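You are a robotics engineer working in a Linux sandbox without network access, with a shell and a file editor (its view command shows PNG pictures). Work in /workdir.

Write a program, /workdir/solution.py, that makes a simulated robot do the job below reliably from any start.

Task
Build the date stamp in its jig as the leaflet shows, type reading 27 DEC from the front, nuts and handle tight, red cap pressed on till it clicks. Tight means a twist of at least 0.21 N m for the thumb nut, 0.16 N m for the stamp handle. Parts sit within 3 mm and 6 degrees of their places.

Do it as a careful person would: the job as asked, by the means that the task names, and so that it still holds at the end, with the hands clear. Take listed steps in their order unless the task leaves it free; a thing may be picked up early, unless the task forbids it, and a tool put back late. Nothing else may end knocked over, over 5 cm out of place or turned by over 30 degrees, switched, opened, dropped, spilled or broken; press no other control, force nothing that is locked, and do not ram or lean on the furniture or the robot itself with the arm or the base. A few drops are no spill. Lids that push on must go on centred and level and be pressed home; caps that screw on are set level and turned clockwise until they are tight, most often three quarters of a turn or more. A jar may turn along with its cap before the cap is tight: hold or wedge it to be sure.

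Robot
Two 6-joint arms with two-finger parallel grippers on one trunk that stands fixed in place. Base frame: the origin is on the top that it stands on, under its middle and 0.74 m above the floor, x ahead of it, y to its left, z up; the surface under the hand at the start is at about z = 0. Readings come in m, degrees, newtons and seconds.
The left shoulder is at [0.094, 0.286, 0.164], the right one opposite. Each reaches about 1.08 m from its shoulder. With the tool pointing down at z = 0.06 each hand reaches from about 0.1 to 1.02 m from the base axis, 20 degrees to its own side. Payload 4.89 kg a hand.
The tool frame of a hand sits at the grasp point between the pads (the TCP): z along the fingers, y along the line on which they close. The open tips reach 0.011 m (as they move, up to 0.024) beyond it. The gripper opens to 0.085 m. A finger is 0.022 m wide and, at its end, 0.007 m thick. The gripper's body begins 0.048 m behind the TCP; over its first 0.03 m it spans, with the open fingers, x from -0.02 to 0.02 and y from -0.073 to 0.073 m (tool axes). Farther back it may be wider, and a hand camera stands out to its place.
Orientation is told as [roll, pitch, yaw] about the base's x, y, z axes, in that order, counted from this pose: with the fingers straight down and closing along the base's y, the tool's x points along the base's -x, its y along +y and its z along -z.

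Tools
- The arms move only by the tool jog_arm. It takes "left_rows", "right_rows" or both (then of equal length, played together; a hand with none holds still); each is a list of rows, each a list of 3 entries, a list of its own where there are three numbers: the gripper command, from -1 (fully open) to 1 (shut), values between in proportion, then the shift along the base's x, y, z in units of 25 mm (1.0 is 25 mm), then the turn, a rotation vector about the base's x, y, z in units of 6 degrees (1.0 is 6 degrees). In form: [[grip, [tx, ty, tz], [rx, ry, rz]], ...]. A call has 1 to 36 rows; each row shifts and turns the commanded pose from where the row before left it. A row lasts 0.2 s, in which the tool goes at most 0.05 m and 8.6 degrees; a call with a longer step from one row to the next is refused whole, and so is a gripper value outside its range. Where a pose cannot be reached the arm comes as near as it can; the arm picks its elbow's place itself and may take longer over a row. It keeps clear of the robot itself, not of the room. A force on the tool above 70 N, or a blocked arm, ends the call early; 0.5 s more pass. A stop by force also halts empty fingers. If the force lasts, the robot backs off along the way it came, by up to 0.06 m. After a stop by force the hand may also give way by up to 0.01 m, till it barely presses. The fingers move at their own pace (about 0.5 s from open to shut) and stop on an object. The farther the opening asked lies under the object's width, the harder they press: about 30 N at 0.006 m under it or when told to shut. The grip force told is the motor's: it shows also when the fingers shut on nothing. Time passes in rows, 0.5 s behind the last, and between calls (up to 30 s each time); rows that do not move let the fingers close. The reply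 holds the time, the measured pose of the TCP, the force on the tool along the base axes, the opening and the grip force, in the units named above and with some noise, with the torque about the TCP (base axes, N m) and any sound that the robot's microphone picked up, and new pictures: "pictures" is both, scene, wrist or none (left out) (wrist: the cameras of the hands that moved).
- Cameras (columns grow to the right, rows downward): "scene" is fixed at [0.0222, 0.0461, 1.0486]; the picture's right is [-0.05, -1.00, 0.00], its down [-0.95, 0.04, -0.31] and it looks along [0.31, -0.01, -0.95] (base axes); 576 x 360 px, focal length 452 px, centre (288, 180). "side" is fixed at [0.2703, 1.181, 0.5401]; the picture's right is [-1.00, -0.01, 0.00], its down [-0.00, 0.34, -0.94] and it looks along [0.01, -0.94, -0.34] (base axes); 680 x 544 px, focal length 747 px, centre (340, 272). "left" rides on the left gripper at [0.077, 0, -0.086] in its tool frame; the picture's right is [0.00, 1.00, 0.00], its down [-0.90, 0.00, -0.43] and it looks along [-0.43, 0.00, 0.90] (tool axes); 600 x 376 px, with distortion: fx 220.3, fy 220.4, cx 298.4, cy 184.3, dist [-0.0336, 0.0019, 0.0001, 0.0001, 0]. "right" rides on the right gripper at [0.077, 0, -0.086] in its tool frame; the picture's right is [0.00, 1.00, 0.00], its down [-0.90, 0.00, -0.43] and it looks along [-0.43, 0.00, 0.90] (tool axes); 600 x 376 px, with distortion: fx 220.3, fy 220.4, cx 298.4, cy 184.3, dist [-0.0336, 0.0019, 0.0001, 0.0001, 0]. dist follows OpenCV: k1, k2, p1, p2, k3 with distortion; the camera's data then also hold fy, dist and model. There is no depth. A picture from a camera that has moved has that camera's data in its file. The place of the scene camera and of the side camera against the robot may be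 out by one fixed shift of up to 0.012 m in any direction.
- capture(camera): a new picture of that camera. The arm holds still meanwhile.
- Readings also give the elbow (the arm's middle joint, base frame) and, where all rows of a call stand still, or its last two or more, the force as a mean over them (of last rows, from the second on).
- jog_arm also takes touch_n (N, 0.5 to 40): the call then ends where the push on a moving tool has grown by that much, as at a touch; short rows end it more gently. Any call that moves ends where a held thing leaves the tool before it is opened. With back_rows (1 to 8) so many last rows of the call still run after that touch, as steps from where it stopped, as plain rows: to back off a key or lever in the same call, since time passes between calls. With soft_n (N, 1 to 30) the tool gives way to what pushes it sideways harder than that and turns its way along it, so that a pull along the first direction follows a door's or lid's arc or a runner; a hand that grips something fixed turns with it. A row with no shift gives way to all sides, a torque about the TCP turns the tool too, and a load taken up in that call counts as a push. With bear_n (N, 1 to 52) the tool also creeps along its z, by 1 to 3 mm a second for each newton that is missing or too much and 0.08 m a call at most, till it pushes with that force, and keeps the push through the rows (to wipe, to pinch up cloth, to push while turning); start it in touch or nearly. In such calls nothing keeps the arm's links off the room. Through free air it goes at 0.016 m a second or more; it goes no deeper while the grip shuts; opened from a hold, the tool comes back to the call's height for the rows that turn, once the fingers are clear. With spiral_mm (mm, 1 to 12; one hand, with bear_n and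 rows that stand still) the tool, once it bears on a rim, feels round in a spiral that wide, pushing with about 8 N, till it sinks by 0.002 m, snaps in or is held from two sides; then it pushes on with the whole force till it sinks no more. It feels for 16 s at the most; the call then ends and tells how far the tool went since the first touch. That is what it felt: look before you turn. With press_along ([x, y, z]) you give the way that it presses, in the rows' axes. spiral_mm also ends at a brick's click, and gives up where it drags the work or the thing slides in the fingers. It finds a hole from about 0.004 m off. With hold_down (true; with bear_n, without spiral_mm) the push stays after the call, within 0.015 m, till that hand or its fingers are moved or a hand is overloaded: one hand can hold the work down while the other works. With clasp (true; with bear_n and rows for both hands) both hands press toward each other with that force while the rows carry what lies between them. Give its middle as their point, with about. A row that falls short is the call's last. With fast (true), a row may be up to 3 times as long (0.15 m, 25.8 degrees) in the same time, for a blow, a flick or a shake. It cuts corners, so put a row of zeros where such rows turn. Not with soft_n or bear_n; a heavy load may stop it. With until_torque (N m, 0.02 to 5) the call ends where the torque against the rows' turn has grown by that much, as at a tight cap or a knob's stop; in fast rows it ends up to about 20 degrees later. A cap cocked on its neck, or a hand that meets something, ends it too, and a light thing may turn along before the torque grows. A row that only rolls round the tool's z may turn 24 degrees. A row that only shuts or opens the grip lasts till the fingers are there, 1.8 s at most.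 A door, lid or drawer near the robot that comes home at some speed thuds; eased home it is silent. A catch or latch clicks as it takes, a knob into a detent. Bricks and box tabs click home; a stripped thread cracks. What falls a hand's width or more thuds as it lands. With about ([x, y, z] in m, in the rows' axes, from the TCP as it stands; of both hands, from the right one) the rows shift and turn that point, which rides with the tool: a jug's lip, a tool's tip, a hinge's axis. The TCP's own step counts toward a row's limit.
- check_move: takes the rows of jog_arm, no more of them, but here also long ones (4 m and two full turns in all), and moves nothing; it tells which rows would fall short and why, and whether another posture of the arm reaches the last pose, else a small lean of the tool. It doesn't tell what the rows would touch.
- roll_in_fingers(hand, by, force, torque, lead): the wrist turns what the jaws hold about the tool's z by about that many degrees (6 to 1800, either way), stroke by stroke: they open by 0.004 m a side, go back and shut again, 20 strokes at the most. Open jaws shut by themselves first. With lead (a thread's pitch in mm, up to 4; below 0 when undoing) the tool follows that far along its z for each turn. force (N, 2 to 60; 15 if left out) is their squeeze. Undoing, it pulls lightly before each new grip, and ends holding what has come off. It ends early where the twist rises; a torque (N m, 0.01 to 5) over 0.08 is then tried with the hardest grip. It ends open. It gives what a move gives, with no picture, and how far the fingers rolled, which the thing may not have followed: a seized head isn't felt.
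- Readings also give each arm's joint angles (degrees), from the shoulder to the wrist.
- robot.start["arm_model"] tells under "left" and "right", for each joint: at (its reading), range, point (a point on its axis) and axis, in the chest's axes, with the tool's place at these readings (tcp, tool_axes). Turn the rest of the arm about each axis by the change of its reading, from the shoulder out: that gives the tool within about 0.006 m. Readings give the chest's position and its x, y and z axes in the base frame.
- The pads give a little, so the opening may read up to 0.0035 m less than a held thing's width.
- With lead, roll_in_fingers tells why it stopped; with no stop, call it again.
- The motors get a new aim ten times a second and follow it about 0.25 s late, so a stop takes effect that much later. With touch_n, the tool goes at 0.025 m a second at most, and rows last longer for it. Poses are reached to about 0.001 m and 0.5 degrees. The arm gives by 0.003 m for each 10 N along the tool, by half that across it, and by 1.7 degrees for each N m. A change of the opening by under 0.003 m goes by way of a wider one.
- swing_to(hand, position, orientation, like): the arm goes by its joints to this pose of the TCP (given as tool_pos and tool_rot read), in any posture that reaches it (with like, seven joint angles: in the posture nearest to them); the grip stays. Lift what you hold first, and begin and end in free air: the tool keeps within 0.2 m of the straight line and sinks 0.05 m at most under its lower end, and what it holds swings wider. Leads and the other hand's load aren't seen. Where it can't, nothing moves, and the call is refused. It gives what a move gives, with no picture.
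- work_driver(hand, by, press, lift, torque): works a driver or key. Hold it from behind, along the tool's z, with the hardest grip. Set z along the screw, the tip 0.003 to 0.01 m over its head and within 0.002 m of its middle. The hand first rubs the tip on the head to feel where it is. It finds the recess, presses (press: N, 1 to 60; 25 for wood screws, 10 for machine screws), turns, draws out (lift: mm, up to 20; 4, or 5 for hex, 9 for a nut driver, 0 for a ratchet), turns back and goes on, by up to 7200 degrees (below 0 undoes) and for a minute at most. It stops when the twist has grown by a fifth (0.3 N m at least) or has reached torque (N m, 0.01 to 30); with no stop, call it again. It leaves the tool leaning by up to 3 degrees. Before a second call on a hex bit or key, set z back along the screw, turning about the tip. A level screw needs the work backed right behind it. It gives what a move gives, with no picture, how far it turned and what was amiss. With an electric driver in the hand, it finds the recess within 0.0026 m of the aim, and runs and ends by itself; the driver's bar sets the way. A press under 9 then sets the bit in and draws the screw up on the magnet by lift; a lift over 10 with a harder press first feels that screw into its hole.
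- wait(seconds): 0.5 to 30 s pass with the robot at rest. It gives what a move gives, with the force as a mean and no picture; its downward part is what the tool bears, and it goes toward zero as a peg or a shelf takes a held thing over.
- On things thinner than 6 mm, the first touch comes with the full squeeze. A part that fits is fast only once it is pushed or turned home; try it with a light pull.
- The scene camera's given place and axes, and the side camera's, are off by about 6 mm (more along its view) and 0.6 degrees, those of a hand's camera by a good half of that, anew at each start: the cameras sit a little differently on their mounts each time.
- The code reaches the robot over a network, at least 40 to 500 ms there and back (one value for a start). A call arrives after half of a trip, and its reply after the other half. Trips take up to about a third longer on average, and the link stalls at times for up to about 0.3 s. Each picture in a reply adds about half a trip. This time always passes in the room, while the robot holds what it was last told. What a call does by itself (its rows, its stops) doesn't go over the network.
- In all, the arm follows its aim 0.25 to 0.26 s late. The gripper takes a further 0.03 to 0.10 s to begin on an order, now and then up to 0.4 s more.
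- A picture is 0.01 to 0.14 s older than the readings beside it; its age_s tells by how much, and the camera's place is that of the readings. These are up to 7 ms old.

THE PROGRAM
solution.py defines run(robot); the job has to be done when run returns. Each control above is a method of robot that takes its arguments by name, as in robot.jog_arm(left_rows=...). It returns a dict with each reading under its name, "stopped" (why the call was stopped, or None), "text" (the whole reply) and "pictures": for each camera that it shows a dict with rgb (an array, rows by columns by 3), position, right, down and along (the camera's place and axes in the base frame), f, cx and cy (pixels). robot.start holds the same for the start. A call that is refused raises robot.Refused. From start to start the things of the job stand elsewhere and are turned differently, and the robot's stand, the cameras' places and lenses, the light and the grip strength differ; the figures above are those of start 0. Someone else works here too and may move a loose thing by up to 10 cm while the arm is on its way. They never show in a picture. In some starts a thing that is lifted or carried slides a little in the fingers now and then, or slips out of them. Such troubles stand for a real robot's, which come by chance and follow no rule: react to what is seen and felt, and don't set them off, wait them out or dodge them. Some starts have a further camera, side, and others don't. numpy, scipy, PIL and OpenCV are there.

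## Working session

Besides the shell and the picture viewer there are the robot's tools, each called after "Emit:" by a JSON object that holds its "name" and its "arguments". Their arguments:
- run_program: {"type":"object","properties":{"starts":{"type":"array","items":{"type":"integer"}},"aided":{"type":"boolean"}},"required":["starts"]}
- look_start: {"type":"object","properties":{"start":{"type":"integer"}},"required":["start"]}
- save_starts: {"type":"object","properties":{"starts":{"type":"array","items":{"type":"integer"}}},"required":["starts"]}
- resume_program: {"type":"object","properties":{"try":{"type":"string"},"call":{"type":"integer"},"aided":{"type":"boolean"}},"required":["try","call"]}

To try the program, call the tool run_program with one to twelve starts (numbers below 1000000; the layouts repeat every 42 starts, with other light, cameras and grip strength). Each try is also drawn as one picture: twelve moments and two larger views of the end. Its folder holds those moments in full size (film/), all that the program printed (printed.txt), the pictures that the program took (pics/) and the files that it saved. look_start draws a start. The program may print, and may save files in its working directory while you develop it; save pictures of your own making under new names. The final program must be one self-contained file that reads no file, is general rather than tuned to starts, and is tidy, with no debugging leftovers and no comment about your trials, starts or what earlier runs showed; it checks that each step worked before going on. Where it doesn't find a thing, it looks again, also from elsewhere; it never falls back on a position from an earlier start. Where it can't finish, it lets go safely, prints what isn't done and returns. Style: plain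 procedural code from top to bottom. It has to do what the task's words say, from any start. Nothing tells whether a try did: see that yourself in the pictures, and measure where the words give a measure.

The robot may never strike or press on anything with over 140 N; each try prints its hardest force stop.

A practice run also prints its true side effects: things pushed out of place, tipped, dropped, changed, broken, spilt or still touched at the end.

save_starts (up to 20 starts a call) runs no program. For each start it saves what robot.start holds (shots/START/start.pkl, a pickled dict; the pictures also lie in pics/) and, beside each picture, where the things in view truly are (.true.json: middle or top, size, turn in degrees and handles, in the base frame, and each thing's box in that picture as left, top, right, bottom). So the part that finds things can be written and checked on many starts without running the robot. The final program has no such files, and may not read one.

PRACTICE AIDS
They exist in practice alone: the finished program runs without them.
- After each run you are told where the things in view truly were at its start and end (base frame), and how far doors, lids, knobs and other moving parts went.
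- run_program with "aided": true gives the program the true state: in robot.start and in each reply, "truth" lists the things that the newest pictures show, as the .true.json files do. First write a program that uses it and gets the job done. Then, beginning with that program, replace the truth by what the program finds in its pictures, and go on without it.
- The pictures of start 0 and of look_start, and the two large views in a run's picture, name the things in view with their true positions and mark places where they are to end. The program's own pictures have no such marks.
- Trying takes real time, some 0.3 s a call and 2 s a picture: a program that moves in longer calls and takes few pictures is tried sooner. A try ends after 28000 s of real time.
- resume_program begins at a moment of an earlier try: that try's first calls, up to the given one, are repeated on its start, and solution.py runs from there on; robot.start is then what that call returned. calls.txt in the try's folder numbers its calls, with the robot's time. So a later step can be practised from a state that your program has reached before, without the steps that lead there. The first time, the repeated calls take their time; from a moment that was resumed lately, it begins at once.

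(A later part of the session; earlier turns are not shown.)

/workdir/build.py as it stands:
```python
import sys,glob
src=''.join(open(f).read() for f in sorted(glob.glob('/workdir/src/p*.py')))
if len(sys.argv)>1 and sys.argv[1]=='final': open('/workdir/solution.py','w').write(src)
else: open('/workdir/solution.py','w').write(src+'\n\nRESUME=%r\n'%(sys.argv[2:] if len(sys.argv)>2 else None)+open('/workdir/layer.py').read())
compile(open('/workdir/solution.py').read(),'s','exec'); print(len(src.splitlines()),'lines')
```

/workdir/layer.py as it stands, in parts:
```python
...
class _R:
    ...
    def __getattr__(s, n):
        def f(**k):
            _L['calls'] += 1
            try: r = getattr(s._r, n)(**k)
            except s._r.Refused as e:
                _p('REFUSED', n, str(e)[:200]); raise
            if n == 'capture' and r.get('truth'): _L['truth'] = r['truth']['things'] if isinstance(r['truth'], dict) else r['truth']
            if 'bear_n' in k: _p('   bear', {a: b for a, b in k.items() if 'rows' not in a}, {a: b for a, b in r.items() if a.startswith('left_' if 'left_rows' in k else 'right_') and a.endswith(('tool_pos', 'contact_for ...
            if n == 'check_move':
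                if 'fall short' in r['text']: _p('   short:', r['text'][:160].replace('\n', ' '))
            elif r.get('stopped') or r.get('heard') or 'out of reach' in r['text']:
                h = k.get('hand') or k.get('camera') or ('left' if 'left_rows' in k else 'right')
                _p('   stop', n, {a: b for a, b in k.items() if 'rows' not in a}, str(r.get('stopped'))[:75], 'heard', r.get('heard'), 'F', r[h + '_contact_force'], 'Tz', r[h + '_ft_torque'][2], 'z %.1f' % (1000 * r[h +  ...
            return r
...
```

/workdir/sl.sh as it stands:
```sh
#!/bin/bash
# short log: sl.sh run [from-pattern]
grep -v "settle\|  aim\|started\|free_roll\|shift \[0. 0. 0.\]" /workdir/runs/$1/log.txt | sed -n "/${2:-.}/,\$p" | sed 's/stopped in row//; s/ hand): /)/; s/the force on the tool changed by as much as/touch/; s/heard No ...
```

Emit:
{"name": "run_program", "arguments": {"starts": [198,158,160,162,165,166,167,154], "aided": true}}

```text
start 198: the program ran to its end; ended at 467 s after 344 calls; force stops 0; side effects: stamp nut is still touched; picture: runs/029_start198/film.png
truly, at the start (base frame, m): type block letter c middle [0.308, 0.285, 0.026], turned -84.0 degrees; type block seven middle [0.238, 0.172, 0.02], turned 58.0 degrees; type block letter e middle [0.32, 0.171, 0.026], turned -84.0 degrees; type block two middle [0.21, 0.281, 0.02], turned -20.0 degrees; type block letter d middle [0.376, 0.215, 0.026], turned -84.0 degrees; stamp top plate middle [0.436, -0.313, 0.011], turned 112.0 degrees; thumb nut middle [0.28, -0.247, 0.016], turned -90.0 degrees; thumb nut middle [0.28, -0.305, 0.016], turned -90.0 degrees; stamp handle middle [0.288, -0.354, 0.045], turned 87.0 degrees; red handle cap middle [0.286, -0.447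, 0.016], turned -115.0 degrees; date stamp leaflet middle [0.605, -0.325, 0.133], turned -90.0 degrees; green staff t-shirt middle [0.557, 0.093, 0.044]; type block five middle [0.38, 0.178, 0.026], turned -84.0 degrees; type block letter n middle [0.372, 0.253, 0.026], turned -84.0 degrees; type block one middle [0.316, 0.209, 0.026], turned -84.0 degrees; type case middle [0.344, 0.231, 0.013], turned -84.0 degrees
truly, at the end (base frame, m): type block letter c middle [0.31, -0.109, 0.034], turned -90.0 degrees; type block seven middle [0.31, -0.027, 0.034], turned -90.0 degrees; type block letter e middle [0.31, -0.084, 0.034], turned -90.0 degrees; type block two middle [0.31, -0.003, 0.034], turned -90.0 degrees; type block letter d middle [0.31, -0.06, 0.034], turned -90.0 degrees; stamp top plate middle [0.31, -0.055, 0.065], turned -90.0 degrees; thumb nut middle [0.309, 0.027, 0.076], turned 157.0 degrees; thumb nut middle [0.28, -0.305, 0.016], turned -90.0 degrees; stamp handle middle [0.288, -0.354, 0.045], turned 87.0 degrees; red handle cap middle [0.286, -0.447, 0.016], turned -115.0 degrees; stamp frame middle [0.31, -0.055, 0.048], turned -90.0 degrees; blue stamp jig middle [0.31, -0.055, 0.014], turned -90.0 degrees; type block five middle [0.381, 0.178, 0.026], turned -84.0 degrees; type block one middle [0.317, 0.209, 0.026], turned -84.0 degrees; type case middle [0.345, 0.231, 0.013], turned -84.0 degrees; type block letter n middle [0.372, 0.253, 0.026], turned -84.0 degrees
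type block 2: fitted
type block 7: fitted
type block D: fitted
type block E: fitted
type block C: fitted
top plate: fitted
left thumb nut: the nut has moved; looking again
Traceback (most recent call last):
  File "solution.py", line 2003, in run
    else: _run(_R(robot))
          ~~~~^^^^^^^^^^^
  File "solution.py", line 1877, in run
    take_step(job, seats, seat)
    ~~~~~~~~~^^^^^^^^^^^^^^^^^^
  File "solution.py", line 1927, in g
    try: r = f(*a, **k)
             ~^^^^^^^^^
  File "solution.py", line 1866, in take_step
    install(job, seat)
    ~~~~~~~^^^^^^^^^^^
  File "solution.py", line 1927, in g
    try: r = f(*a, **k)
             ~^^^^^^^^^
  File "solution.py", line 1795, in install
    item["fitted"] = place_part(job, item, seat)
                     ~~~~~~~~~~^^^^^^^^^^^^^^^^^
  File "solution.py", line 1759, in place_part
    if not (plan["direct"] and lower_onto(job, hand, seat)):
                               ~~~~~~~~~~^^^^^^^^^^^^^^^^^
  File "solution.py", line 1927, in g
    try: r = f(*a, **k)
             ~^^^^^^^^^
  File "solution.py", line 1666, in lower_onto
    move(job, hand, [tool(job, hand)] * 3, bear_n=8, spiral_mm=3)
    ~~~~^^^^^^^^^^^^^^^^^^^^^^^^^^^^^^^^^^^^^^^^^^^^^^^^^^^^^^^^^
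  File "solution.py", line 396, in move
    job["reading"] = job["robot"].jog_arm(**{hand + "_rows": rows[first:first + 36]}, **options)
                     ~~~~~~~~~~~~~~~~~~~~^^^^^^^^^^^^^^^^^^^^^^^^^^^^^^^^^^^^^^^^^^^^^^^^^^^^^^^
  File "solution.py", line 1911, in f
    if 'bear_n' in k: _p('   bear', {a: b for a, b in k.items() if 'rows' not in a}, {a: b for a, b in r.items() if a.startswith('left' if 'left_rows' in k else 'right') and a.split('_', 1)[1] in ('tool_pos', 'contact_force')})
                                                                                                                                                                              ~~~~~~~~~~~~~~~^^^
IndexError: list index out of range

start 158: the program ran to its end; ended at 374 s after 332 calls; force stops 0; side effects: stamp nut is still touched; picture: runs/029_start158/film.png
truly, at the start (base frame, m): type block letter c middle [0.303, 0.366, 0.026], turned -83.0 degrees; type block seven middle [0.229, 0.159, 0.02], turned 88.0 degrees; type block letter e middle [0.317, 0.253, 0.026], turned -83.0 degrees; type block two middle [0.221, 0.284, 0.02], turned 43.0 degrees; type block letter d middle [0.372, 0.299, 0.026], turned -83.0 degrees; stamp top plate middle [0.342, -0.235, 0.029], turned -90.0 degrees; thumb nut middle [0.299, -0.15, 0.016], turned -92.0 degrees; thumb nut middle [0.28, -0.205, 0.016], turned -90.0 degrees; stamp handle middle [0.28, -0.265, 0.045], turned -90.0 degrees; red handle cap middle [0.303, -0.423, 0.008], turned 86.0 degrees; date stamp leaflet middle [0.558, -0.249, 0.133], turned -89.0 degrees; green staff t-shirt middle [0.557, 0.193, 0.044]; type block letter n middle [0.367, 0.336, 0.026], turned -83.0 degrees; type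 block five middle [0.377, 0.261, 0.026], turned -83.0 degrees; type case middle [0.34, 0.314, 0.013], turned -83.0 degrees; stamp frame middle [0.31, 0.045, 0.048], turned -90.0 degrees
truly, at the end (base frame, m): type block letter c middle [0.311, -0.009, 0.034], turned -90.0 degrees; type block seven middle [0.311, 0.074, 0.034], turned -90.0 degrees; type block letter e middle [0.31, 0.015, 0.034], turned -90.0 degrees; type block two middle [0.311, 0.098, 0.034], turned -90.0 degrees; type block letter d middle [0.311, 0.04, 0.034], turned -90.0 degrees; stamp top plate middle [0.31, 0.045, 0.065], turned -90.0 degrees; thumb nut middle [0.31, 0.126, 0.075], turned 36.0 degrees; thumb nut middle [0.28, -0.205, 0.016], turned -90.0 degrees; stamp handle middle [0.28, -0.265, 0.045], turned -90.0 degrees; red handle cap middle [0.303, -0.423, 0.008], turned 86.0 degrees; stamp frame middle [0.311, 0.044, 0.048], turned -90.0 degrees; blue stamp jig middle [0.31, 0.045, 0.014], turned -90.0 degrees; type block five middle [0.377, 0.261, 0.026], turned -82.0 degrees; type block one middle [0.313, 0.291, 0.026], turned -82.0 degrees; type case middle [0.34, 0.314, 0.013], turned -82.0 degrees; type block letter n middle [0.367, 0.336, 0.026], turned -82.0 degrees
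type block 2: fitted
type block 7: fitted
type block D: fitted
type block E: fitted
type block C: fitted
top plate: fitted
Traceback (most recent call last):
  File "solution.py", line 2003, in run
    else: _run(_R(robot))
          ~~~~^^^^^^^^^^^
  File "solution.py", line 1877, in run
    take_step(job, seats, seat)
    ~~~~~~~~~^^^^^^^^^^^^^^^^^^
  File "solution.py", line 1927, in g
    try: r = f(*a, **k)
             ~^^^^^^^^^
  File "solution.py", line 1866, in take_step
    install(job, seat)
    ~~~~~~~^^^^^^^^^^^
  File "solution.py", line 1927, in g
    try: r = f(*a, **k)
             ~^^^^^^^^^
  File "solution.py", line 1795, in install
    item["fitted"] = place_part(job, item, seat)
                     ~~~~~~~~~~^^^^^^^^^^^^^^^^^
  File "solution.py", line 1759, in place_part
    if not (plan["direct"] and lower_onto(job, hand, seat)):
                               ~~~~~~~~~~^^^^^^^^^^^^^^^^^
  File "solution.py", line 1927, in g
    try: r = f(*a, **k)
             ~^^^^^^^^^
  File "solution.py", line 1666, in lower_onto
    move(job, hand, [tool(job, hand)] * 3, bear_n=8, spiral_mm=3)
    ~~~~^^^^^^^^^^^^^^^^^^^^^^^^^^^^^^^^^^^^^^^^^^^^^^^^^^^^^^^^^
  File "solution.py", line 396, in move
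    job["reading"] = job["robot"].jog_arm(**{hand + "_rows": rows[first:first + 36]}, **options)
                     ~~~~~~~~~~~~~~~~~~~~^^^^^^^^^^^^^^^^^^^^^^^^^^^^^^^^^^^^^^^^^^^^^^^^^^^^^^^
  File "solution.py", line 1911, in f
    if 'bear_n' in k: _p('   bear', {a: b for a, b in k.items() if 'rows' not in a}, {a: b for a, b in r.items() if a.startswith('left' if 'left_rows' in k else 'right') and a.split('_', 1)[1] in ('tool_pos', 'contact_force')})
                                                                                                                                                                              ~~~~~~~~~~~~~~~^^^
IndexError: list index out of range

start 160: the program ran to its end; ended at 1019 s after 704 calls; force stops 0; side effects: stamp button is still touched; picture: runs/029_start160/film.png
truly, at the start (base frame, m): type block letter c middle [0.248, 0.186, 0.026], turned -85.0 degrees; type block seven middle [0.341, -0.003, 0.02], turned -115.0 degrees; type block letter e middle [0.258, 0.073, 0.026], turned -85.0 degrees; type block two middle [0.176, -0.042, 0.02], turned -133.0 degrees; type block letter d middle [0.314, 0.116, 0.026], turned -85.0 degrees; stamp top plate middle [0.244, -0.564, 0.011], turned 8.0 degrees; thumb nut middle [0.23, -0.297, 0.016], turned -90.0 degrees; thumb nut middle [0.235, -0.363, 0.016], turned 46.0 degrees; stamp handle middle [0.23, -0.415, 0.045], turned -90.0 degrees; red handle cap middle [0.219, -0.467, 0.016], turned 101.0 degrees; green staff t-shirt middle [0.507, 0.043, 0.044]; type block five middle [0.318, 0.078, 0.026], turned -85.0 degrees; type block letter n middle [0.311, 0.154, 0.026], turned -85.0 degrees; type block one middle [0.255, 0.11, 0.026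], turned -85.0 degrees; type case middle [0.283, 0.132, 0.013], turned -85.0 degrees; stamp frame middle [0.26, -0.105, 0.048], turned -90.0 degrees
truly, at the end (base frame, m): type block letter c middle [0.261, -0.159, 0.034], turned -90.0 degrees; type block seven middle [0.261, -0.077, 0.034], turned -90.0 degrees; type block letter e middle [0.261, -0.135, 0.034], turned -90.0 degrees; type block two middle [0.261, -0.052, 0.034], turned -90.0 degrees; type block letter d middle [0.261, -0.111, 0.034], turned -90.0 degrees; stamp top plate middle [0.261, -0.106, 0.064], turned 90.0 degrees; thumb nut middle [0.261, -0.024, 0.069], turned 157.0 degrees; thumb nut middle [0.26, -0.188, 0.069], turned -176.0 degrees; stamp handle middle [0.261, -0.106, 0.099], turned -129.0 degrees; red handle cap middle [0.261, -0.107, 0.137], turned 163.0 degrees; stamp frame middle [0.261, -0.106, 0.048], turned -90.0 degrees; blue stamp jig middle [0.26, -0.105, 0.014], turned -90.0 degrees; type block five middle [0.318, 0.078, 0.026], turned -84.0 degrees; type block one middle [0.255, 0.11, 0.026], turned -85.0 degrees; type case middle [0.283, 0.132, 0.013], turned -84.0 degrees; type block letter n middle [0.311, 0.154, 0.026], turned -84.0 degrees
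truly, parts that move: light switch rocker turns from -7 (shut) to 7 (open) degrees: 7 at the start, 7 to 7 on the way, 7 at the end
type block 2: fitted
type block 7: fitted
type block D: fitted
type block E: fitted
type block C: fitted
top plate: fitted
left thumb nut: fitted
right thumb nut: fitted
handle: fitted
Traceback (most recent call last):
  File "solution.py", line 2003, in run
    else: _run(_R(robot))
          ~~~~^^^^^^^^^^^
  File "solution.py", line 1877, in run
    take_step(job, seats, seat)
    ~~~~~~~~~^^^^^^^^^^^^^^^^^^
  File "solution.py", line 1927, in g
    try: r = f(*a, **k)
             ~^^^^^^^^^
  File "solution.py", line 1866, in take_step
    install(job, seat)
    ~~~~~~~^^^^^^^^^^^
  File "solution.py", line 1927, in g
    try: r = f(*a, **k)
             ~^^^^^^^^^
  File "solution.py", line 1795, in install
    item["fitted"] = place_part(job, item, seat)
                     ~~~~~~~~~~^^^^^^^^^^^^^^^^^
  File "solution.py", line 1759, in place_part
    if not (plan["direct"] and lower_onto(job, hand, seat)):
                               ~~~~~~~~~~^^^^^^^^^^^^^^^^^
  File "solution.py", line 1927, in g
    try: r = f(*a, **k)
             ~^^^^^^^^^
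  File "solution.py", line 1666, in lower_onto
    move(job, hand, [tool(job, hand)] * 3, bear_n=8, spiral_mm=3)
    ~~~~^^^^^^^^^^^^^^^^^^^^^^^^^^^^^^^^^^^^^^^^^^^^^^^^^^^^^^^^^
  File "solution.py", line 396, in move
    job["reading"] = job["robot"].jog_arm(**{hand + "_rows": rows[first:first + 36]}, **options)
                     ~~~~~~~~~~~~~~~~~~~~^^^^^^^^^^^^^^^^^^^^^^^^^^^^^^^^^^^^^^^^^^^^^^^^^^^^^^^
  File "solution.py", line 1911, in f
    if 'bear_n' in k: _p('   bear', {a: b for a, b in k.items() if 'rows' not in a}, {a: b for a, b in r.items() if a.startswith('left' if 'left_rows' in k else 'right') and a.split('_', 1)[1] in ('tool_pos', 'contact_force')})
                                                                                                                                                                              ~~~~~~~~~~~~~~~^^^
IndexError: list index out of range

start 162: the program ran to its end; ended at 1011 s after 817 calls; force stops 0; side effects: none; picture: runs/029_start162/film.png
truly, at the start (base frame, m): type block letter c middle [0.291, 0.344, 0.026], turned -95.0 degrees; type block seven middle [0.401, 0.101, 0.02], turned -33.0 degrees; type block letter e middle [0.281, 0.23, 0.026], turned -95.0 degrees; type block two middle [0.161, 0.229, 0.02], turned 57.0 degrees; type block letter d middle [0.344, 0.263, 0.026], turned -95.0 degrees; stamp top plate middle [0.222, -0.402, 0.011], turned -13.0 degrees; thumb nut middle [0.268, -0.112, 0.009], turned 13.0 degrees; thumb nut middle [0.28, -0.205, 0.016], turned -90.0 degrees; stamp handle middle [0.28, -0.265, 0.045], turned -90.0 degrees; red handle cap middle [0.28, -0.323, 0.016], turned -90.0 degrees; date stamp leaflet middle [0.565, -0.292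, 0.133], turned -94.0 degrees; type block letter n middle [0.347, 0.301, 0.026], turned -95.0 degrees; green staff t-shirt middle [0.557, 0.193, 0.044]; stamp frame middle [0.31, 0.045, 0.048], turned -90.0 degrees; type case middle [0.316, 0.285, 0.013], turned -95.0 degrees; stamp parts board middle [0.31, -0.235, 0.011], turned -90.0 degrees
truly, at the end (base frame, m): type block letter c middle [0.31, -0.008, 0.034], turned -89.0 degrees; type block seven middle [0.31, 0.074, 0.034], turned -90.0 degrees; type block letter e middle [0.31, 0.016, 0.034], turned -90.0 degrees; type block two middle [0.309, 0.098, 0.034], turned -90.0 degrees; type block letter d middle [0.31, 0.04, 0.034], turned -90.0 degrees; stamp top plate middle [0.167, -0.393, 0.011], turned -13.0 degrees; thumb nut middle [0.268, -0.112, 0.009], turned 13.0 degrees; thumb nut middle [0.28, -0.205, 0.016], turned -90.0 degrees; stamp handle middle [0.28, -0.265, 0.045], turned -90.0 degrees; red handle cap middle [0.28, -0.323, 0.016], turned -90.0 degrees; date stamp leaflet middle [0.565, -0.292, 0.133], turned -94.0 degrees; type block letter n middle [0.347, 0.301, 0.026], turned -95.0 degrees; type case middle [0.316, 0.285, 0.013], turned -95.0 degrees; type block one middle [0.284, 0.268, 0.026], turned -95.0 degrees; stamp parts board middle [0.31, -0.235, 0.011], turned -90.0 degrees; type block five middle [0.341, 0.225, 0.026], turned -95.0 degrees
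type block 2: fitted
type block 7: fitted
type block D: fitted
type block E: fitted
type block C: fitted
top plate: the plate has moved; looking again
top plate: the plate is not where it was; looking again
top plate: the plate is not where it was; looking again
top plate: the plate is not where it was; looking again
top plate: the plate is not where it was; looking again
top plate: the plate is not where it was; looking again
top plate: the plate is not where it was; looking again
top plate: the plate is not where it was; looking again
top plate: the plate is not where it was; looking again
top plate: the plate is not where it was; looking again
top plate: the plate is not where it was; looking again
top plate: the plate is not where it was; looking again
top plate: the plate is not where it was; looking again
top plate: the plate is not where it was; looking again
top plate: the plate is not where it was; looking again
top plate: the plate is not where it was; looking again
Stopped: the top plate would not go to its place. Not done: top plate, left thumb nut, right thumb nut, handle, red cap.

start 165: the program ran to its end; ended at 480 s after 383 calls; force stops 0; side effects: stamp nut is still touched; picture: runs/029_start165/film.png
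truly, at the start (base frame, m): type block letter c middle [0.247, 0.31, 0.026], turned -99.0 degrees; type block seven middle [0.364, 0.21, 0.02], turned 18.0 degrees; type block letter e middle [0.229, 0.197, 0.026], turned -99.0 degrees; type block two middle [0.295, 0.434, 0.02], turned 29.0 degrees; type block letter d middle [0.295, 0.225, 0.026], turned -99.0 degrees; stamp top plate middle [0.35, -0.293, 0.021], turned -58.0 degrees; thumb nut middle [0.213, -0.162, 0.009], turned 102.0 degrees; thumb nut middle [0.231, -0.272, 0.016], turned 166.0 degrees; stamp handle middle [0.218, -0.381, 0.045], turned -127.0 degrees; red handle cap middle [0.201, -0.449, 0.008], turned 168.0 degrees; date stamp leaflet middle [0.536, -0.286, 0.133], turned -94.0 degrees; green staff t-shirt middle [0.507, 0.143, 0.044]; type block letter n middle [0.301, 0.263, 0.026], turned -99.0 degrees
truly, at the end (base frame, m): type block letter c middle [0.26, -0.057, 0.034], turned -90.0 degrees; type block seven middle [0.26, 0.025, 0.034], turned -90.0 degrees; type block letter e middle [0.26, -0.034, 0.034], turned -90.0 degrees; type block two middle [0.26, 0.049, 0.034], turned -90.0 degrees; type block letter d middle [0.26, -0.009, 0.034], turned -90.0 degrees; stamp top plate middle [0.26, -0.004, 0.065], turned 90.0 degrees; thumb nut middle [0.26, 0.078, 0.075], turned -136.0 degrees; thumb nut middle [0.231, -0.272, 0.016], turned 166.0 degrees; stamp handle middle [0.218, -0.381, 0.045], turned -127.0 degrees; red handle cap middle [0.201, -0.449, 0.008], turned 168.0 degrees; stamp frame middle [0.26, -0.004, 0.048], turned -90.0 degrees; blue stamp jig middle [0.26, -0.005, 0.014], turned -90.0 degrees; type block five middle [0.289, 0.188, 0.026], turned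 -99.0 degrees; type block one middle [0.236, 0.235, 0.026], turned -99.0 degrees; type case middle [0.269, 0.249, 0.013], turned -99.0 degrees; type block letter n middle [0.302, 0.263, 0.026], turned -99.0 degrees
type block 2: fitted
type block 7: fitted
type block D: fitted
type block E: fitted
type block C: fitted
top plate: fitted
Traceback (most recent call last):
  File "solution.py", line 2003, in run
    else: _run(_R(robot))
          ~~~~^^^^^^^^^^^
  File "solution.py", line 1877, in run
    take_step(job, seats, seat)
    ~~~~~~~~~^^^^^^^^^^^^^^^^^^
  File "solution.py", line 1927, in g
    try: r = f(*a, **k)
             ~^^^^^^^^^
  File "solution.py", line 1866, in take_step
    install(job, seat)
    ~~~~~~~^^^^^^^^^^^
  File "solution.py", line 1927, in g
    try: r = f(*a, **k)
             ~^^^^^^^^^
  File "solution.py", line 1795, in install
    item["fitted"] = place_part(job, item, seat)
                     ~~~~~~~~~~^^^^^^^^^^^^^^^^^
  File "solution.py", line 1759, in place_part
    if not (plan["direct"] and lower_onto(job, hand, seat)):
                               ~~~~~~~~~~^^^^^^^^^^^^^^^^^
  File "solution.py", line 1927, in g
    try: r = f(*a, **k)
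             ~^^^^^^^^^
  File "solution.py", line 1666, in lower_onto
    move(job, hand, [tool(job, hand)] * 3, bear_n=8, spiral_mm=3)
    ~~~~^^^^^^^^^^^^^^^^^^^^^^^^^^^^^^^^^^^^^^^^^^^^^^^^^^^^^^^^^
  File "solution.py", line 396, in move
    job["reading"] = job["robot"].jog_arm(**{hand + "_rows": rows[first:first + 36]}, **options)
                     ~~~~~~~~~~~~~~~~~~~~^^^^^^^^^^^^^^^^^^^^^^^^^^^^^^^^^^^^^^^^^^^^^^^^^^^^^^^
  File "solution.py", line 1911, in f
    if 'bear_n' in k: _p('   bear', {a: b for a, b in k.items() if 'rows' not in a}, {a: b for a, b in r.items() if a.startswith('left' if 'left_rows' in k else 'right') and a.split('_', 1)[1] in ('tool_pos', 'contact_force')})
                                                                                                                                                                              ~~~~~~~~~~~~~~~^^^
IndexError: list index out of range

start 166: the program ran to its end; ended at 660 s after 621 calls; force stops 0; side effects: none; picture: runs/029_start166/film.png
truly, at the start (base frame, m): type block letter c middle [0.259, 0.295, 0.026], turned -99.0 degrees; type block seven middle [0.166, 0.362, 0.02], turned -66.0 degrees; type block letter e middle [0.24, 0.183, 0.026], turned -99.0 degrees; type block two middle [0.386, 0.192, 0.02], turned -39.0 degrees; type block letter d middle [0.306, 0.211, 0.026], turned -99.0 degrees; stamp top plate middle [0.352, -0.337, 0.016], turned 125.0 degrees; thumb nut middle [0.223, -0.197, 0.016], turned -87.0 degrees; thumb nut middle [0.243, -0.24, 0.016], turned -9.0 degrees; stamp handle middle [0.229, -0.315, 0.045], turned -87.0 degrees; red handle cap middle [0.234, -0.394, 0.016], turned 82.0 degrees; date stamp leaflet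 middle [0.538, -0.255, 0.133], turned -87.0 degrees; green staff t-shirt middle [0.507, 0.143, 0.044]; type block letter n middle [0.312, 0.248, 0.026], turned -99.0 degrees; type block five middle [0.299, 0.173, 0.026], turned -99.0 degrees; type case middle [0.279, 0.234, 0.013], turned -99.0 degrees; type block one middle [0.246, 0.22, 0.026], turned -99.0 degrees
truly, at the end (base frame, m): type block letter c middle [0.259, 0.295, 0.026], turned -99.0 degrees; type block seven middle [0.166, 0.362, 0.02], turned -66.0 degrees; type block letter e middle [0.24, 0.183, 0.026], turned -99.0 degrees; type block two middle [0.259, 0.048, 0.034], turned -91.0 degrees; type block letter d middle [0.306, 0.211, 0.026], turned -99.0 degrees; stamp top plate middle [0.352, -0.337, 0.016], turned 125.0 degrees; thumb nut middle [0.223, -0.197, 0.016], turned -87.0 degrees; thumb nut middle [0.243, -0.24, 0.016], turned -9.0 degrees; stamp handle middle [0.229, -0.315, 0.045], turned -87.0 degrees; red handle cap middle [0.234, -0.394, 0.016], turned 82.0 degrees; date stamp leaflet middle [0.538, -0.255, 0.133], turned -87.0 degrees; type block letter n middle [0.312, 0.248, 0.026], turned -99.0 degrees; stamp parts board middle [0.258, -0.284, 0.011], turned -87.0 degrees; type case middle [0.279, 0.234, 0.013], turned -99.0 degrees; type block one middle [0.246, 0.22, 0.026], turned -99.0 degrees; type block five middle [0.299, 0.173, 0.026], turned -99.0 degrees
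type block 2: fitted
type block 7: no hand gets at the block; looking again
type block 7: no hand gets at the block; looking again
type block 7: no hand gets at the block; looking again
type block 7: no hand gets at the block; looking again
type block 7: no hand gets at the block; looking again
type block 7: no hand gets at the block; looking again
type block 7: no hand gets at the block; looking again
type block 7: no hand gets at the block; looking again
type block 7: no hand gets at the block; looking again
type block 7: no hand gets at the block; looking again
type block 7: no hand gets at the block; looking again
type block 7: no hand gets at the block; looking again
type block 7: no hand gets at the block; looking again
type block 7: no hand gets at the block; looking again
type block 7: no hand gets at the block; looking again
type block 7: no hand gets at the block; looking again
Stopped: the type block 7 would not go to its place. Not done: type block 7, type block D, type block E, type block C, top plate, left thumb nut, right thumb nut, handle, red cap.

start 167: the program ran to its end; ended at 182 s after 107 calls; force stops 0; side effects: stamp type two is still touched; picture: runs/029_start167/film.png
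truly, at the start (base frame, m): type block letter c middle [0.274, 0.262, 0.026], turned -94.0 degrees; type block seven middle [0.171, 0.07, 0.02], turned 95.0 degrees; type block letter e middle [0.265, 0.149, 0.026], turned -94.0 degrees; type block two middle [0.211, 0.253, 0.02], turned 129.0 degrees; type block letter d middle [0.328, 0.182, 0.026], turned -94.0 degrees; stamp top plate middle [0.35, -0.056, 0.011], turned 84.0 degrees; thumb nut middle [0.22, -0.222, 0.016], turned 156.0 degrees; thumb nut middle [0.23, -0.305, 0.016], turned -90.0 degrees; stamp handle middle [0.21, -0.36, 0.045], turned -47.0 degrees; red handle cap middle [0.23, -0.423, 0.016], turned -90.0 degrees; date stamp leaflet middle [0.517, -0.281, 0.133], turned -92.0 degrees; green staff t-shirt middle [0.507, 0.093, 0.044]; type block letter n middle [0.331, 0.22, 0.026], turned -94.0 degrees; type block five middle [0.325, 0.144, 0.026], turned -94.0 degrees
truly, at the end (base frame, m): type block letter c middle [0.274, 0.262, 0.026], turned -94.0 degrees; type block seven middle [0.171, 0.07, 0.02], turned 95.0 degrees; type block letter e middle [0.265, 0.149, 0.026], turned -94.0 degrees; type block two middle [0.266, 0.006, 0.054], turned -90.0 degrees; type block letter d middle [0.328, 0.182, 0.026], turned -94.0 degrees; stamp top plate middle [0.35, -0.056, 0.011], turned 84.0 degrees; thumb nut middle [0.22, -0.222, 0.016], turned 156.0 degrees; thumb nut middle [0.23, -0.305, 0.016], turned -90.0 degrees; stamp handle middle [0.21, -0.36, 0.045], turned -47.0 degrees; red handle cap middle [0.23, -0.423, 0.016], turned -90.0 degrees; stamp frame middle [0.259, -0.054, 0.048], turned -90.0 degrees; blue stamp jig middle [0.26, -0.055, 0.014], turned -90.0 degrees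; type block five middle [0.325, 0.144, 0.026], turned -94.0 degrees; type block one middle [0.268, 0.186, 0.026], turned -94.0 degrees; type case middle [0.299, 0.203, 0.013], turned -94.0 degrees; type block letter n middle [0.331, 0.22, 0.026], turned -94.0 degrees
Traceback (most recent call last):
  File "solution.py", line 2003, in run
    else: _run(_R(robot))
          ~~~~^^^^^^^^^^^
  File "solution.py", line 1877, in run
    take_step(job, seats, seat)
    ~~~~~~~~~^^^^^^^^^^^^^^^^^^
  File "solution.py", line 1927, in g
    try: r = f(*a, **k)
             ~^^^^^^^^^
  File "solution.py", line 1866, in take_step
    install(job, seat)
    ~~~~~~~^^^^^^^^^^^
  File "solution.py", line 1927, in g
    try: r = f(*a, **k)
             ~^^^^^^^^^
  File "solution.py", line 1795, in install
    item["fitted"] = place_part(job, item, seat)
                     ~~~~~~~~~~^^^^^^^^^^^^^^^^^
  File "solution.py", line 1759, in place_part
    if not (plan["direct"] and lower_onto(job, hand, seat)):
                               ~~~~~~~~~~^^^^^^^^^^^^^^^^^
  File "solution.py", line 1927, in g
    try: r = f(*a, **k)
             ~^^^^^^^^^
  File "solution.py", line 1666, in lower_onto
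    move(job, hand, [tool(job, hand)] * 3, bear_n=8, spiral_mm=3)
    ~~~~^^^^^^^^^^^^^^^^^^^^^^^^^^^^^^^^^^^^^^^^^^^^^^^^^^^^^^^^^
  File "solution.py", line 396, in move
    job["reading"] = job["robot"].jog_arm(**{hand + "_rows": rows[first:first + 36]}, **options)
                     ~~~~~~~~~~~~~~~~~~~~^^^^^^^^^^^^^^^^^^^^^^^^^^^^^^^^^^^^^^^^^^^^^^^^^^^^^^^
  File "solution.py", line 1911, in f
    if 'bear_n' in k: _p('   bear', {a: b for a, b in k.items() if 'rows' not in a}, {a: b for a, b in r.items() if a.startswith('left' if 'left_rows' in k else 'right') and a.split('_', 1)[1] in ('tool_pos', 'contact_force')})
                                                                                                                                                                              ~~~~~~~~~~~~~~~^^^
IndexError: list index out of range

start 154: the program ran to its end; ended at 486 s after 319 calls; force stops 0; side effects: stamp plate is still touched; picture: runs/029_start154/film.png
truly, at the start (base frame, m): type block letter c middle [0.18, 0.247, 0.026], turned -90.0 degrees; type block seven middle [0.272, 0.303, 0.02], turned 53.0 degrees; type block letter e middle [0.18, 0.133, 0.026], turned -90.0 degrees; type block two middle [0.333, 0.187, 0.02], turned -69.0 degrees; type block letter d middle [0.24, 0.171, 0.026], turned -90.0 degrees; stamp top plate middle [0.287, -0.018, 0.011], turned 88.0 degrees; thumb nut middle [0.161, -0.239, 0.016], turned -154.0 degrees; thumb nut middle [0.168, -0.298, 0.016], turned 58.0 degrees; stamp handle middle [0.18, -0.365, 0.045], turned -90.0 degrees; green staff t-shirt middle [0.457, 0.093, 0.044]; date stamp leaflet middle [0.471, -0.296, 0.133], turned -86.0 degrees; type block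 letter n middle [0.24, 0.209, 0.026], turned -90.0 degrees; type block five middle [0.24, 0.133, 0.026], turned -90.0 degrees
truly, at the end (base frame, m): type block letter c middle [0.211, -0.108, 0.034], turned -90.0 degrees; type block seven middle [0.21, -0.025, 0.034], turned -90.0 degrees; type block letter e middle [0.211, -0.083, 0.034], turned -90.0 degrees; type block two middle [0.21, -0.002, 0.034], turned -90.0 degrees; type block letter d middle [0.211, -0.059, 0.034], turned -90.0 degrees; stamp top plate middle [0.21, -0.054, 0.068], turned 91.0 degrees; thumb nut middle [0.161, -0.239, 0.016], turned -154.0 degrees; thumb nut middle [0.168, -0.298, 0.016], turned 58.0 degrees; stamp handle middle [0.18, -0.365, 0.045], turned -90.0 degrees; red handle cap middle [0.171, -0.46, 0.012], turned -65.0 degrees; stamp frame middle [0.21, -0.054, 0.048], turned -90.0 degrees; blue stamp jig middle [0.21, -0.055, 0.014], turned -90.0 degrees; type block five middle [0.239, 0.133, 0.026], turned -90.0 degrees; type block one middle [0.18, 0.171, 0.026], turned -90.0 degrees; type case middle [0.21, 0.19, 0.013], turned -90.0 degrees; type block letter n middle [0.24, 0.209, 0.026], turned -90.0 degrees
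type block 2: fitted
type block 7: fitted
type block D: fitted
type block E: fitted
type block C: fitted
Traceback (most recent call last):
  File "solution.py", line 2003, in run
    else: _run(_R(robot))
          ~~~~^^^^^^^^^^^
  File "solution.py", line 1877, in run
    take_step(job, seats, seat)
    ~~~~~~~~~^^^^^^^^^^^^^^^^^^
  File "solution.py", line 1927, in g
    try: r = f(*a, **k)
             ~^^^^^^^^^
  File "solution.py", line 1866, in take_step
    install(job, seat)
    ~~~~~~~^^^^^^^^^^^
  File "solution.py", line 1927, in g
    try: r = f(*a, **k)
             ~^^^^^^^^^
  File "solution.py", line 1795, in install
    item["fitted"] = place_part(job, item, seat)
                     ~~~~~~~~~~^^^^^^^^^^^^^^^^^
  File "solution.py", line 1759, in place_part
    if not (plan["direct"] and lower_onto(job, hand, seat)):
                               ~~~~~~~~~~^^^^^^^^^^^^^^^^^
  File "solution.py", line 1927, in g
    try: r = f(*a, **k)
             ~^^^^^^^^^
  File "solution.py", line 1666, in lower_onto
    move(job, hand, [tool(job, hand)] * 3, bear_n=8, spiral_mm=3)
    ~~~~^^^^^^^^^^^^^^^^^^^^^^^^^^^^^^^^^^^^^^^^^^^^^^^^^^^^^^^^^
  File "solution.py", line 396, in move
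    job["reading"] = job["robot"].jog_arm(**{hand + "_rows": rows[first:first + 36]}, **options)
                     ~~~~~~~~~~~~~~~~~~~~^^^^^^^^^^^^^^^^^^^^^^^^^^^^^^^^^^^^^^^^^^^^^^^^^^^^^^^
  File "solution.py", line 1911, in f
    if 'bear_n' in k: _p('   bear', {a: b for a, b in k.items() if 'rows' not in a}, {a: b for a, b in r.items() if a.startswith('left' if 'left_rows' in k else 'right') and a.split('_', 1)[1] in ('tool_pos', 'contact_force')})
                                                                                                                                                                              ~~~~~~~~~~~~~~~^^^
IndexError: list index out of range
```

```bash
cd /workdir; python3 - <<'E'
s=open('layer.py').read()
s=s.replace("""if a.startswith('left' if 'left_rows' in k else 'right') and a.split('_', 1)[1] in ('tool_pos', 'contact_force')})""","""if a.startswith('left_' if 'left_rows' in k else 'right_') and a.endswith(('tool_pos', 'contact_force'))})""")
open('layer.py','w').write(s)
E
python3 build.py; grep -n "bear_n' in k" layer.py | cut -c1-260; sed -n 1,200p runs/029_start167/log.txt | cut -c1-200
```

```text
1880 lines
28:            if 'bear_n' in k: _p('   bear', {a: b for a, b in k.items() if 'rows' not in a}, {a: b for a, b in r.items() if a.startswith('left_' if 'left_rows' in k else 'right_') and a.endswith(('tool_pos', 'contact_force'))})
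[60 67s] calibrate 0.34 n=18 [(array([-1.9,  0.1, -2.1]), array([ 0. , -0.4,  0.3])), (array([-0.4,  4.9,  0.6]), array([-0. ,  0.2, -0. ]))]
[60 67s] survey cpu 31 {'left': 561, 'right': -687, 'back': 636} views 18
[60 67s]        jig at [262.7 -51.9  14. ] tilt 0 s0.00  ERR [ 2.7  3.1 -0. ] tilt 0
[60 67s]        frame at [262.6 -51.5  50.5] tilt 0 s0.00  ERR [2.6 3.5 2.5] tilt 0 dyaw 0.0
[60 67s]        board at [ 262.4 -337.5   10.5] tilt 0 s0.61  ERR [ 2.4 -2.5 -0.5] tilt 0
[60 67s]        case at [302.2 206.1  13. ] tilt 0 s0.58  ERR [ 3.2  3.1 -0. ] tilt 0
[60 67s]        leaflet at [ 519.  -274.2  132.5] tilt 0 s0.48  ERR [ 2.   6.8 -0.5] tilt 0
[60 67s]        handle at [ 212.5 -362.7   43.6] tilt 0 s0.66  ERR [ 2.5 -2.7 -1.4] tilt 0
[60 67s]        cap at [ 232.5 -425.6   15.5] tilt 0 s0.85  ERR [ 2.5 -2.6 -0.5] tilt 0
[60 67s]        nut at [ 232.5 -307.4   15.5] tilt 0 s0.74  ERR [ 2.5 -2.4 -0.5] tilt 0
[60 67s]        nut at [ 222.5 -224.4   15.5] tilt 0 s0.68  ERR [ 2.5 -2.4 -0.5] tilt 0
[60 67s]        blockN at [333.1 222.4  25.6] tilt 0 s0.78 m0.89  ERR [ 2.1  2.4 -0.4] tilt 0 dyaw 0.9
[60 67s]        blockE at [268.4 151.4  26.8] tilt 0 s0.77 m0.74  ERR [3.4 2.4 0.8] tilt 0 dyaw 0.5
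[60 67s]        blockC at [276.4 264.9  25.3] tilt 0 s0.76 m0.90  ERR [ 2.4  2.9 -0.7] tilt 0 dyaw 0.0
[60 67s]        block2 at [213.9 255.7  20. ] tilt 0 s0.73 m0.83  ERR [ 2.9  2.7 -0. ] tilt 0 dyaw 0.7
[60 67s]        blockD at [330.6 184.8  26. ] tilt 0 s0.73 m0.76  ERR [ 2.6  2.8 -0. ] tilt 0 dyaw 0.4
[60 67s]        block1 at [270.9 189.   24.9] tilt 0 s0.72 m0.76  ERR [ 2.9  3.  -1.1] tilt 0 dyaw 0.2
[60 67s]        block5 at [328.8 142.4  25.5] tilt 13 s0.70 m0.63  ERR [ 3.8 -1.6 -0.5] tilt 0 dyaw -1.8
[60 67s]        block7 at [173.5  73.8  20. ] tilt 0 s0.48 m0.37  ERR [2.5 3.8 0. ] tilt 0 dyaw -0.1
[60 67s] ==== step type block 2 real 106 cpu 31
[60 67s] == install type block 2
[60 67s]  plan cpu 0.1 left direct=False plain=False w24 open42 cost6.4 lean 12 roll 149 grip [-3.7  0.  47.4]
[66 100s]  sight v[18, 19] block2 at [205.8 254.2  20. ] tilt 0 s0.66 m0.90  ERR [-5.2  1.2  0. ] tilt 0 dyaw 0.1 cpu 0.3
[66 100s]  plan cpu 0.0 left direct=False plain=False w24 open42 cost6.4 lean 12 roll 150 grip [-3.7  0.  47.4]
[70 104s]  confirm block2 at [205.6 254.1  20. ] tilt 0 s0.68 m0.92  ERR [-5.4  1.1  0. ] tilt 0 dyaw -0.1
[72 108s]   settle n0 [-0.4  0.4 -0.5] [ 0.2 -0.3 -0. ]
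[73 109s]  grasp width 23.8 in_hand [ 6.7  0.  46.7]
[78 116s]    stop jog_arm {'touch_n': 4} stopped in row 14 (left hand): the force on the tool changed by as much as  heard None F [0.0, -0.4, 1.1] Tz 0.05 z 47.1  
[81 123s]  set_down [320.6 352.1  86. ] cpu 0.1
[81 123s]  plan cpu 0.0 left direct=True plain=True w24 open42 cost-0.3 lean 0 roll 102 grip [ 0.   0.  47.8]
[87 128s]  sight v[21, 22] block2 at [311.3 359.5  20. ] tilt 0 s0.59 m0.79  ERR [-5.7  1.5 -0. ] tilt 0 dyaw -2.0 cpu 4.9
[87 128s]  plan cpu 0.0 left direct=True plain=True w24 open42 cost-0.2 lean 0 roll 100 grip [ 0.   0.  47.8]
[91 137s]  confirm block2 at [311.8 359.8  20. ] tilt 0 s0.64 m0.85  ERR [-5.2  1.8 -0. ] tilt 0 dyaw -1.0
[94 143s]   settle n1 [-0.5 -0.2 -0.9] [-0.1 -0.  -0. ]
[95 144s]  grasp width 23.7 in_hand [ 0.1  0.  47.2]
[99 155s]   load v24 shift [0. 0. 4.] turn [0. 0. 0.]  ERR [ 0.2 -3.5 -1.4] tilt 1 dyaw 0.0 Fz -0.7
[99 155s]   aim [ -0.2  -0.2 -50.6] base [262.9 -51.5   0. ]  ERR [2.9 3.5 2.5] tilt 0 dyaw -0.0
[101 159s]   settle n1 [ 0.3  0.1 -0.3] [0.5 0.3 0.1]
[102 159s]   load v25 shift [ 0.  0. -4.] turn [0. 0. 0.]  ERR [ 0.1 -4.2  2.7] tilt 1 dyaw 0.0 Fz 0.0
[102 159s]   aim [ -0.   -0.1 -28.7] base [263.1 -51.6   0. ]  ERR [3.1 3.4 2.5] tilt 0 dyaw -0.1
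[105 163s]   settle n2 [ 0.4  0.1 -0.5] [ 0.3 -0.2 -0.4]
[106 163s]    stop jog_arm {'touch_n': 8} stopped in row 4 (left hand): the force on the tool changed by as much as w heard None F [-0.5, -0.5, 0.7] Tz -0.03 z 84.4  
[106 164s]   started False [ 0.8 23.2  0.6]
[107 164s] END real 250 cpu 37 rss 441
```

```bash
cd /workdir; ./sl.sh 029_start162 "install top plate" 190 | grep -v "^\[[0-9]* [0-9]*s\]        [bjfclhn]" | head -40; echo; ./sl.sh 029_start166 "==== step type block 7" 170 | grep -v "^\[[0-9]* [0-9]*s\]        " | head -20
```

```text
[303 373s] == install top plate
[303 373s]  plan cpu 0.7 right direct=False plain=False w8 open26 cost10.2 lean 24 roll -138 grip [-0.6 -0.5 36.9]
[311 385s]  sight v[64, 65] plate at [ 222.5 -402.    10.5] tilt 0 s0.67  ERR [ 0.5  0.  -0.5] tilt 0 dyaw -0.2 cpu 0.5
[311 385s]  plan cpu 0.3 right direct=False plain=False w8 open26 cost9.6 lean 24 roll -139 grip [-0.6 -0.5 36.9]
[315 388s] confirm raised the plate has moved
[315 388s] grasp raised the plate has moved
[325 399s] search_near cpu 2 [ 222.5 -402.    10.5] ['plate at [ 167.  -392.8   10.5] tilt 0 s0.73']
[325 399s]  plan cpu 0.4 right direct=False plain=False w8 open26 cost12.3 lean 55 roll 13 grip [-12.2  -4.4  33.1]
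[331 406s] sight raised the plate is not where it was
[371 439s] survey cpu 22 {'left': 660, 'right': -585, 'back': 688} views 84
[371 439s]        plate at [ 167.1 -392.2   10.5] tilt 0 s0.55  ERR [ 0.1  0.8 -0.5] tilt 0 dyaw -0.7
[371 439s]  plan cpu 0.5 right direct=False plain=False w8 open26 cost12.3 lean 55 roll 13 grip [-12.2  -4.4  33.1]
[377 466s] sight raised the plate is not where it was
[386 474s] search_near cpu 8 [ 167.1 -392.2   10.5] ['plate at [ 167.2 -393.    10.5] tilt 0 s0.51']
[386 474s]  plan cpu 0.5 right direct=False plain=False w8 open26 cost12.4 lean 55 roll 13 grip [-12.2  -4.4  33.1]
[392 488s] sight raised the plate is not where it was
[417 510s]    route right [ 340.  -391.3  268.5] None cpu 0.0
[429 520s] survey cpu 18 {'left': 660, 'right': -585, 'back': 688} views 102
[429 520s]        plate at [ 167.2 -392.1   10.5] tilt 0 s0.51  ERR [ 0.2  0.9 -0.5] tilt 0 dyaw -0.6
[429 520s]  plan cpu 0.5 right direct=False plain=False w8 open26 cost12.2 lean 55 roll 13 grip [-12.2  -4.4  33.1]
[435 545s] sight raised the plate is not where it was
[442 550s]    short: right hand : row 1, 2, 3 (row 1: the arm would meet the robot's body; short by 0.018 m and 1.0 degrees; another posture of the arm reaches the l
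[443 550s]    short: right hand : row 1, 2, 3 (row 1: the arm would meet the robot's body; short by 0.018 m and 1.0 degrees; another posture of the arm reaches the l
[444 550s]    short: right hand : row 1, 2, 3 (row 1: the arm would meet the robot's body; short by 0.018 m and 1.0 degrees; another posture of the arm reaches the l
[445 550s]    short: right hand : row 1, 2, 3 (row 1: the arm would meet the robot's body; short by 0.018 m and 1.0 degrees; another posture of the arm reaches the l
[445 550s]    route right [ 161.8 -277.8  224.8] None cpu 0.0
[446 550s]    short: right hand : row 1, 2, 3 (row 1: the arm would meet the robot's body; short by 0.017 m and 1.0 degrees; another posture of the arm reaches the l
[447 550s]    short: right hand : row 1, 2, 3 (row 1: the arm would meet the robot's body; short by 0.017 m and 1.0 degrees; another posture of the arm reaches the l
[448 550s]    short: right hand : row 1, 2, 3 (row 1: the arm would meet the robot's body; short by 0.017 m and 1.0 degrees; another posture of the arm reaches the l
[449 550s]    short: right hand : row 1, 2, 3 (row 1: the arm would meet the robot's body; short by 0.017 m and 1.0 degrees; another posture of the arm reaches the l
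[449 550s]    route right [ 163.2 -278.2  225. ] None cpu 0.0
[452 554s] search_near cpu 8 [ 167.2 -392.1   10.5] ['plate at [ 167.1 -392.9   10.5] tilt 0 s0.55']
[452 554s]  plan cpu 0.4 right direct=False plain=False w8 open26 cost12.3 lean 55 roll 13 grip [-12.2  -4.4  33.1]
[458 567s] sight raised the plate is not where it was
[483 588s]    route right [ 340.  -461.7  271.5] None cpu 0.0
[495 596s] survey cpu 19 {'left': 660, 'right': -585, 'back': 687} views 120
[495 596s]        plate at [ 167.4 -391.9   10.5] tilt 0 s0.55  ERR [ 0.4  1.1 -0.5] tilt 0 dyaw -0.7
[495 596s]  plan cpu 0.5 right direct=False plain=False w8 open26 cost12.3 lean 55 roll 13 grip [-12.2  -4.4  33.1]
[501 622s] sight raised the plate is not where it was
[510 629s] search_near cpu 8 [ 167.4 -391.9   10.5] ['plate at [ 167.1 -392.9   10.5] tilt 0 s0.52']

[119 140s] ==== step type block 7 real 190 cpu 20
[119 140s] == install type block 7
[119 140s]  plan cpu 0.0 left direct=False plain=False w24 open42 cost8.8 lean 35 roll -42 grip [15.1  0.  41.2]
[125 146s]  sight v[28, 29] block7 at [166.  362.6  20. ] tilt 0 s0.70 m0.90  ERR [-0.   0.6 -0. ] tilt 0 dyaw -0.4 cpu 0.3
[125 146s]  plan cpu 0.0 left direct=False plain=False w24 open42 cost8.7 lean 35 roll -42 grip [15.1  0.  41.2]
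[126 146s]    short: left hand : row 6 (row 6: the arm would meet the robot's body; short by 0.022 m and 0.0 degrees; no clear posture reaches the last pose from her
[127 146s]    short: left hand : row 10 (row 10: the arm would meet the robot's body; short by 0.031 m and 0.0 degrees; no clear posture reaches the last pose from h
[128 146s]    short: left hand : row 12 (row 12: the arm would meet the robot's body; short by 0.033 m and 0.0 degrees; no clear posture reaches the last pose from h
[129 146s]    short: left hand : row 14 (row 14: the arm would meet the robot's body; short by 0.03 m and 0.0 degrees; no clear posture reaches the last pose from he
[129 146s]    route left [186.9 314.6  94.4] None cpu 0.1
[129 146s]  plan cpu 0.2 left direct=False plain=False w24 open40 cost11.8 lean 55 roll -24 grip [16.8  0.  41.8]
[130 146s]    short: left hand : row 6, 7 (row 6: the arm would meet the robot's body; short by 0.006 m and 0.0 degrees; no clear posture reaches the last pose from 
[131 146s]    short: left hand : row 11 (row 11: the arm would meet the robot's body; short by 0.035 m and 0.0 degrees; no clear posture reaches the last pose from h
[132 146s]    short: left hand : row 13 (row 13: the arm would meet the robot's body; short by 0.029 m and 0.0 degrees; no clear posture reaches the last pose from h
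[133 146s]    short: left hand : row 15, 16 (row 15: the arm would meet the robot's body; short by 0.007 m and 0.0 degrees; no clear posture reaches the last pose fr
[133 146s]    route left [194.  298.4  79.1] None cpu 0.1
[133 146s]  plan cpu 0.1 left direct=False plain=False w24 open36 cost11.9 lean 35 roll 137 grip [11.8 -0.  46.8]
[134 146s]    short: left hand : row 26, 27 (row 26: the arm would meet the robot's body; short by 0.01 m and 0.0 degrees; no clear posture reaches the last pose fro
[135 146s]    short: left hand : row 30, 31 (row 30: the arm would meet the robot's body; short by 0.013 m and 0.0 degrees; no clear posture reaches the last pose fr
[136 146s]    short: left hand : row 32, 33 (row 32: the arm would meet the robot's body; short by 0.006 m and 0.0 degrees; no clear posture reaches the last pose fr
```

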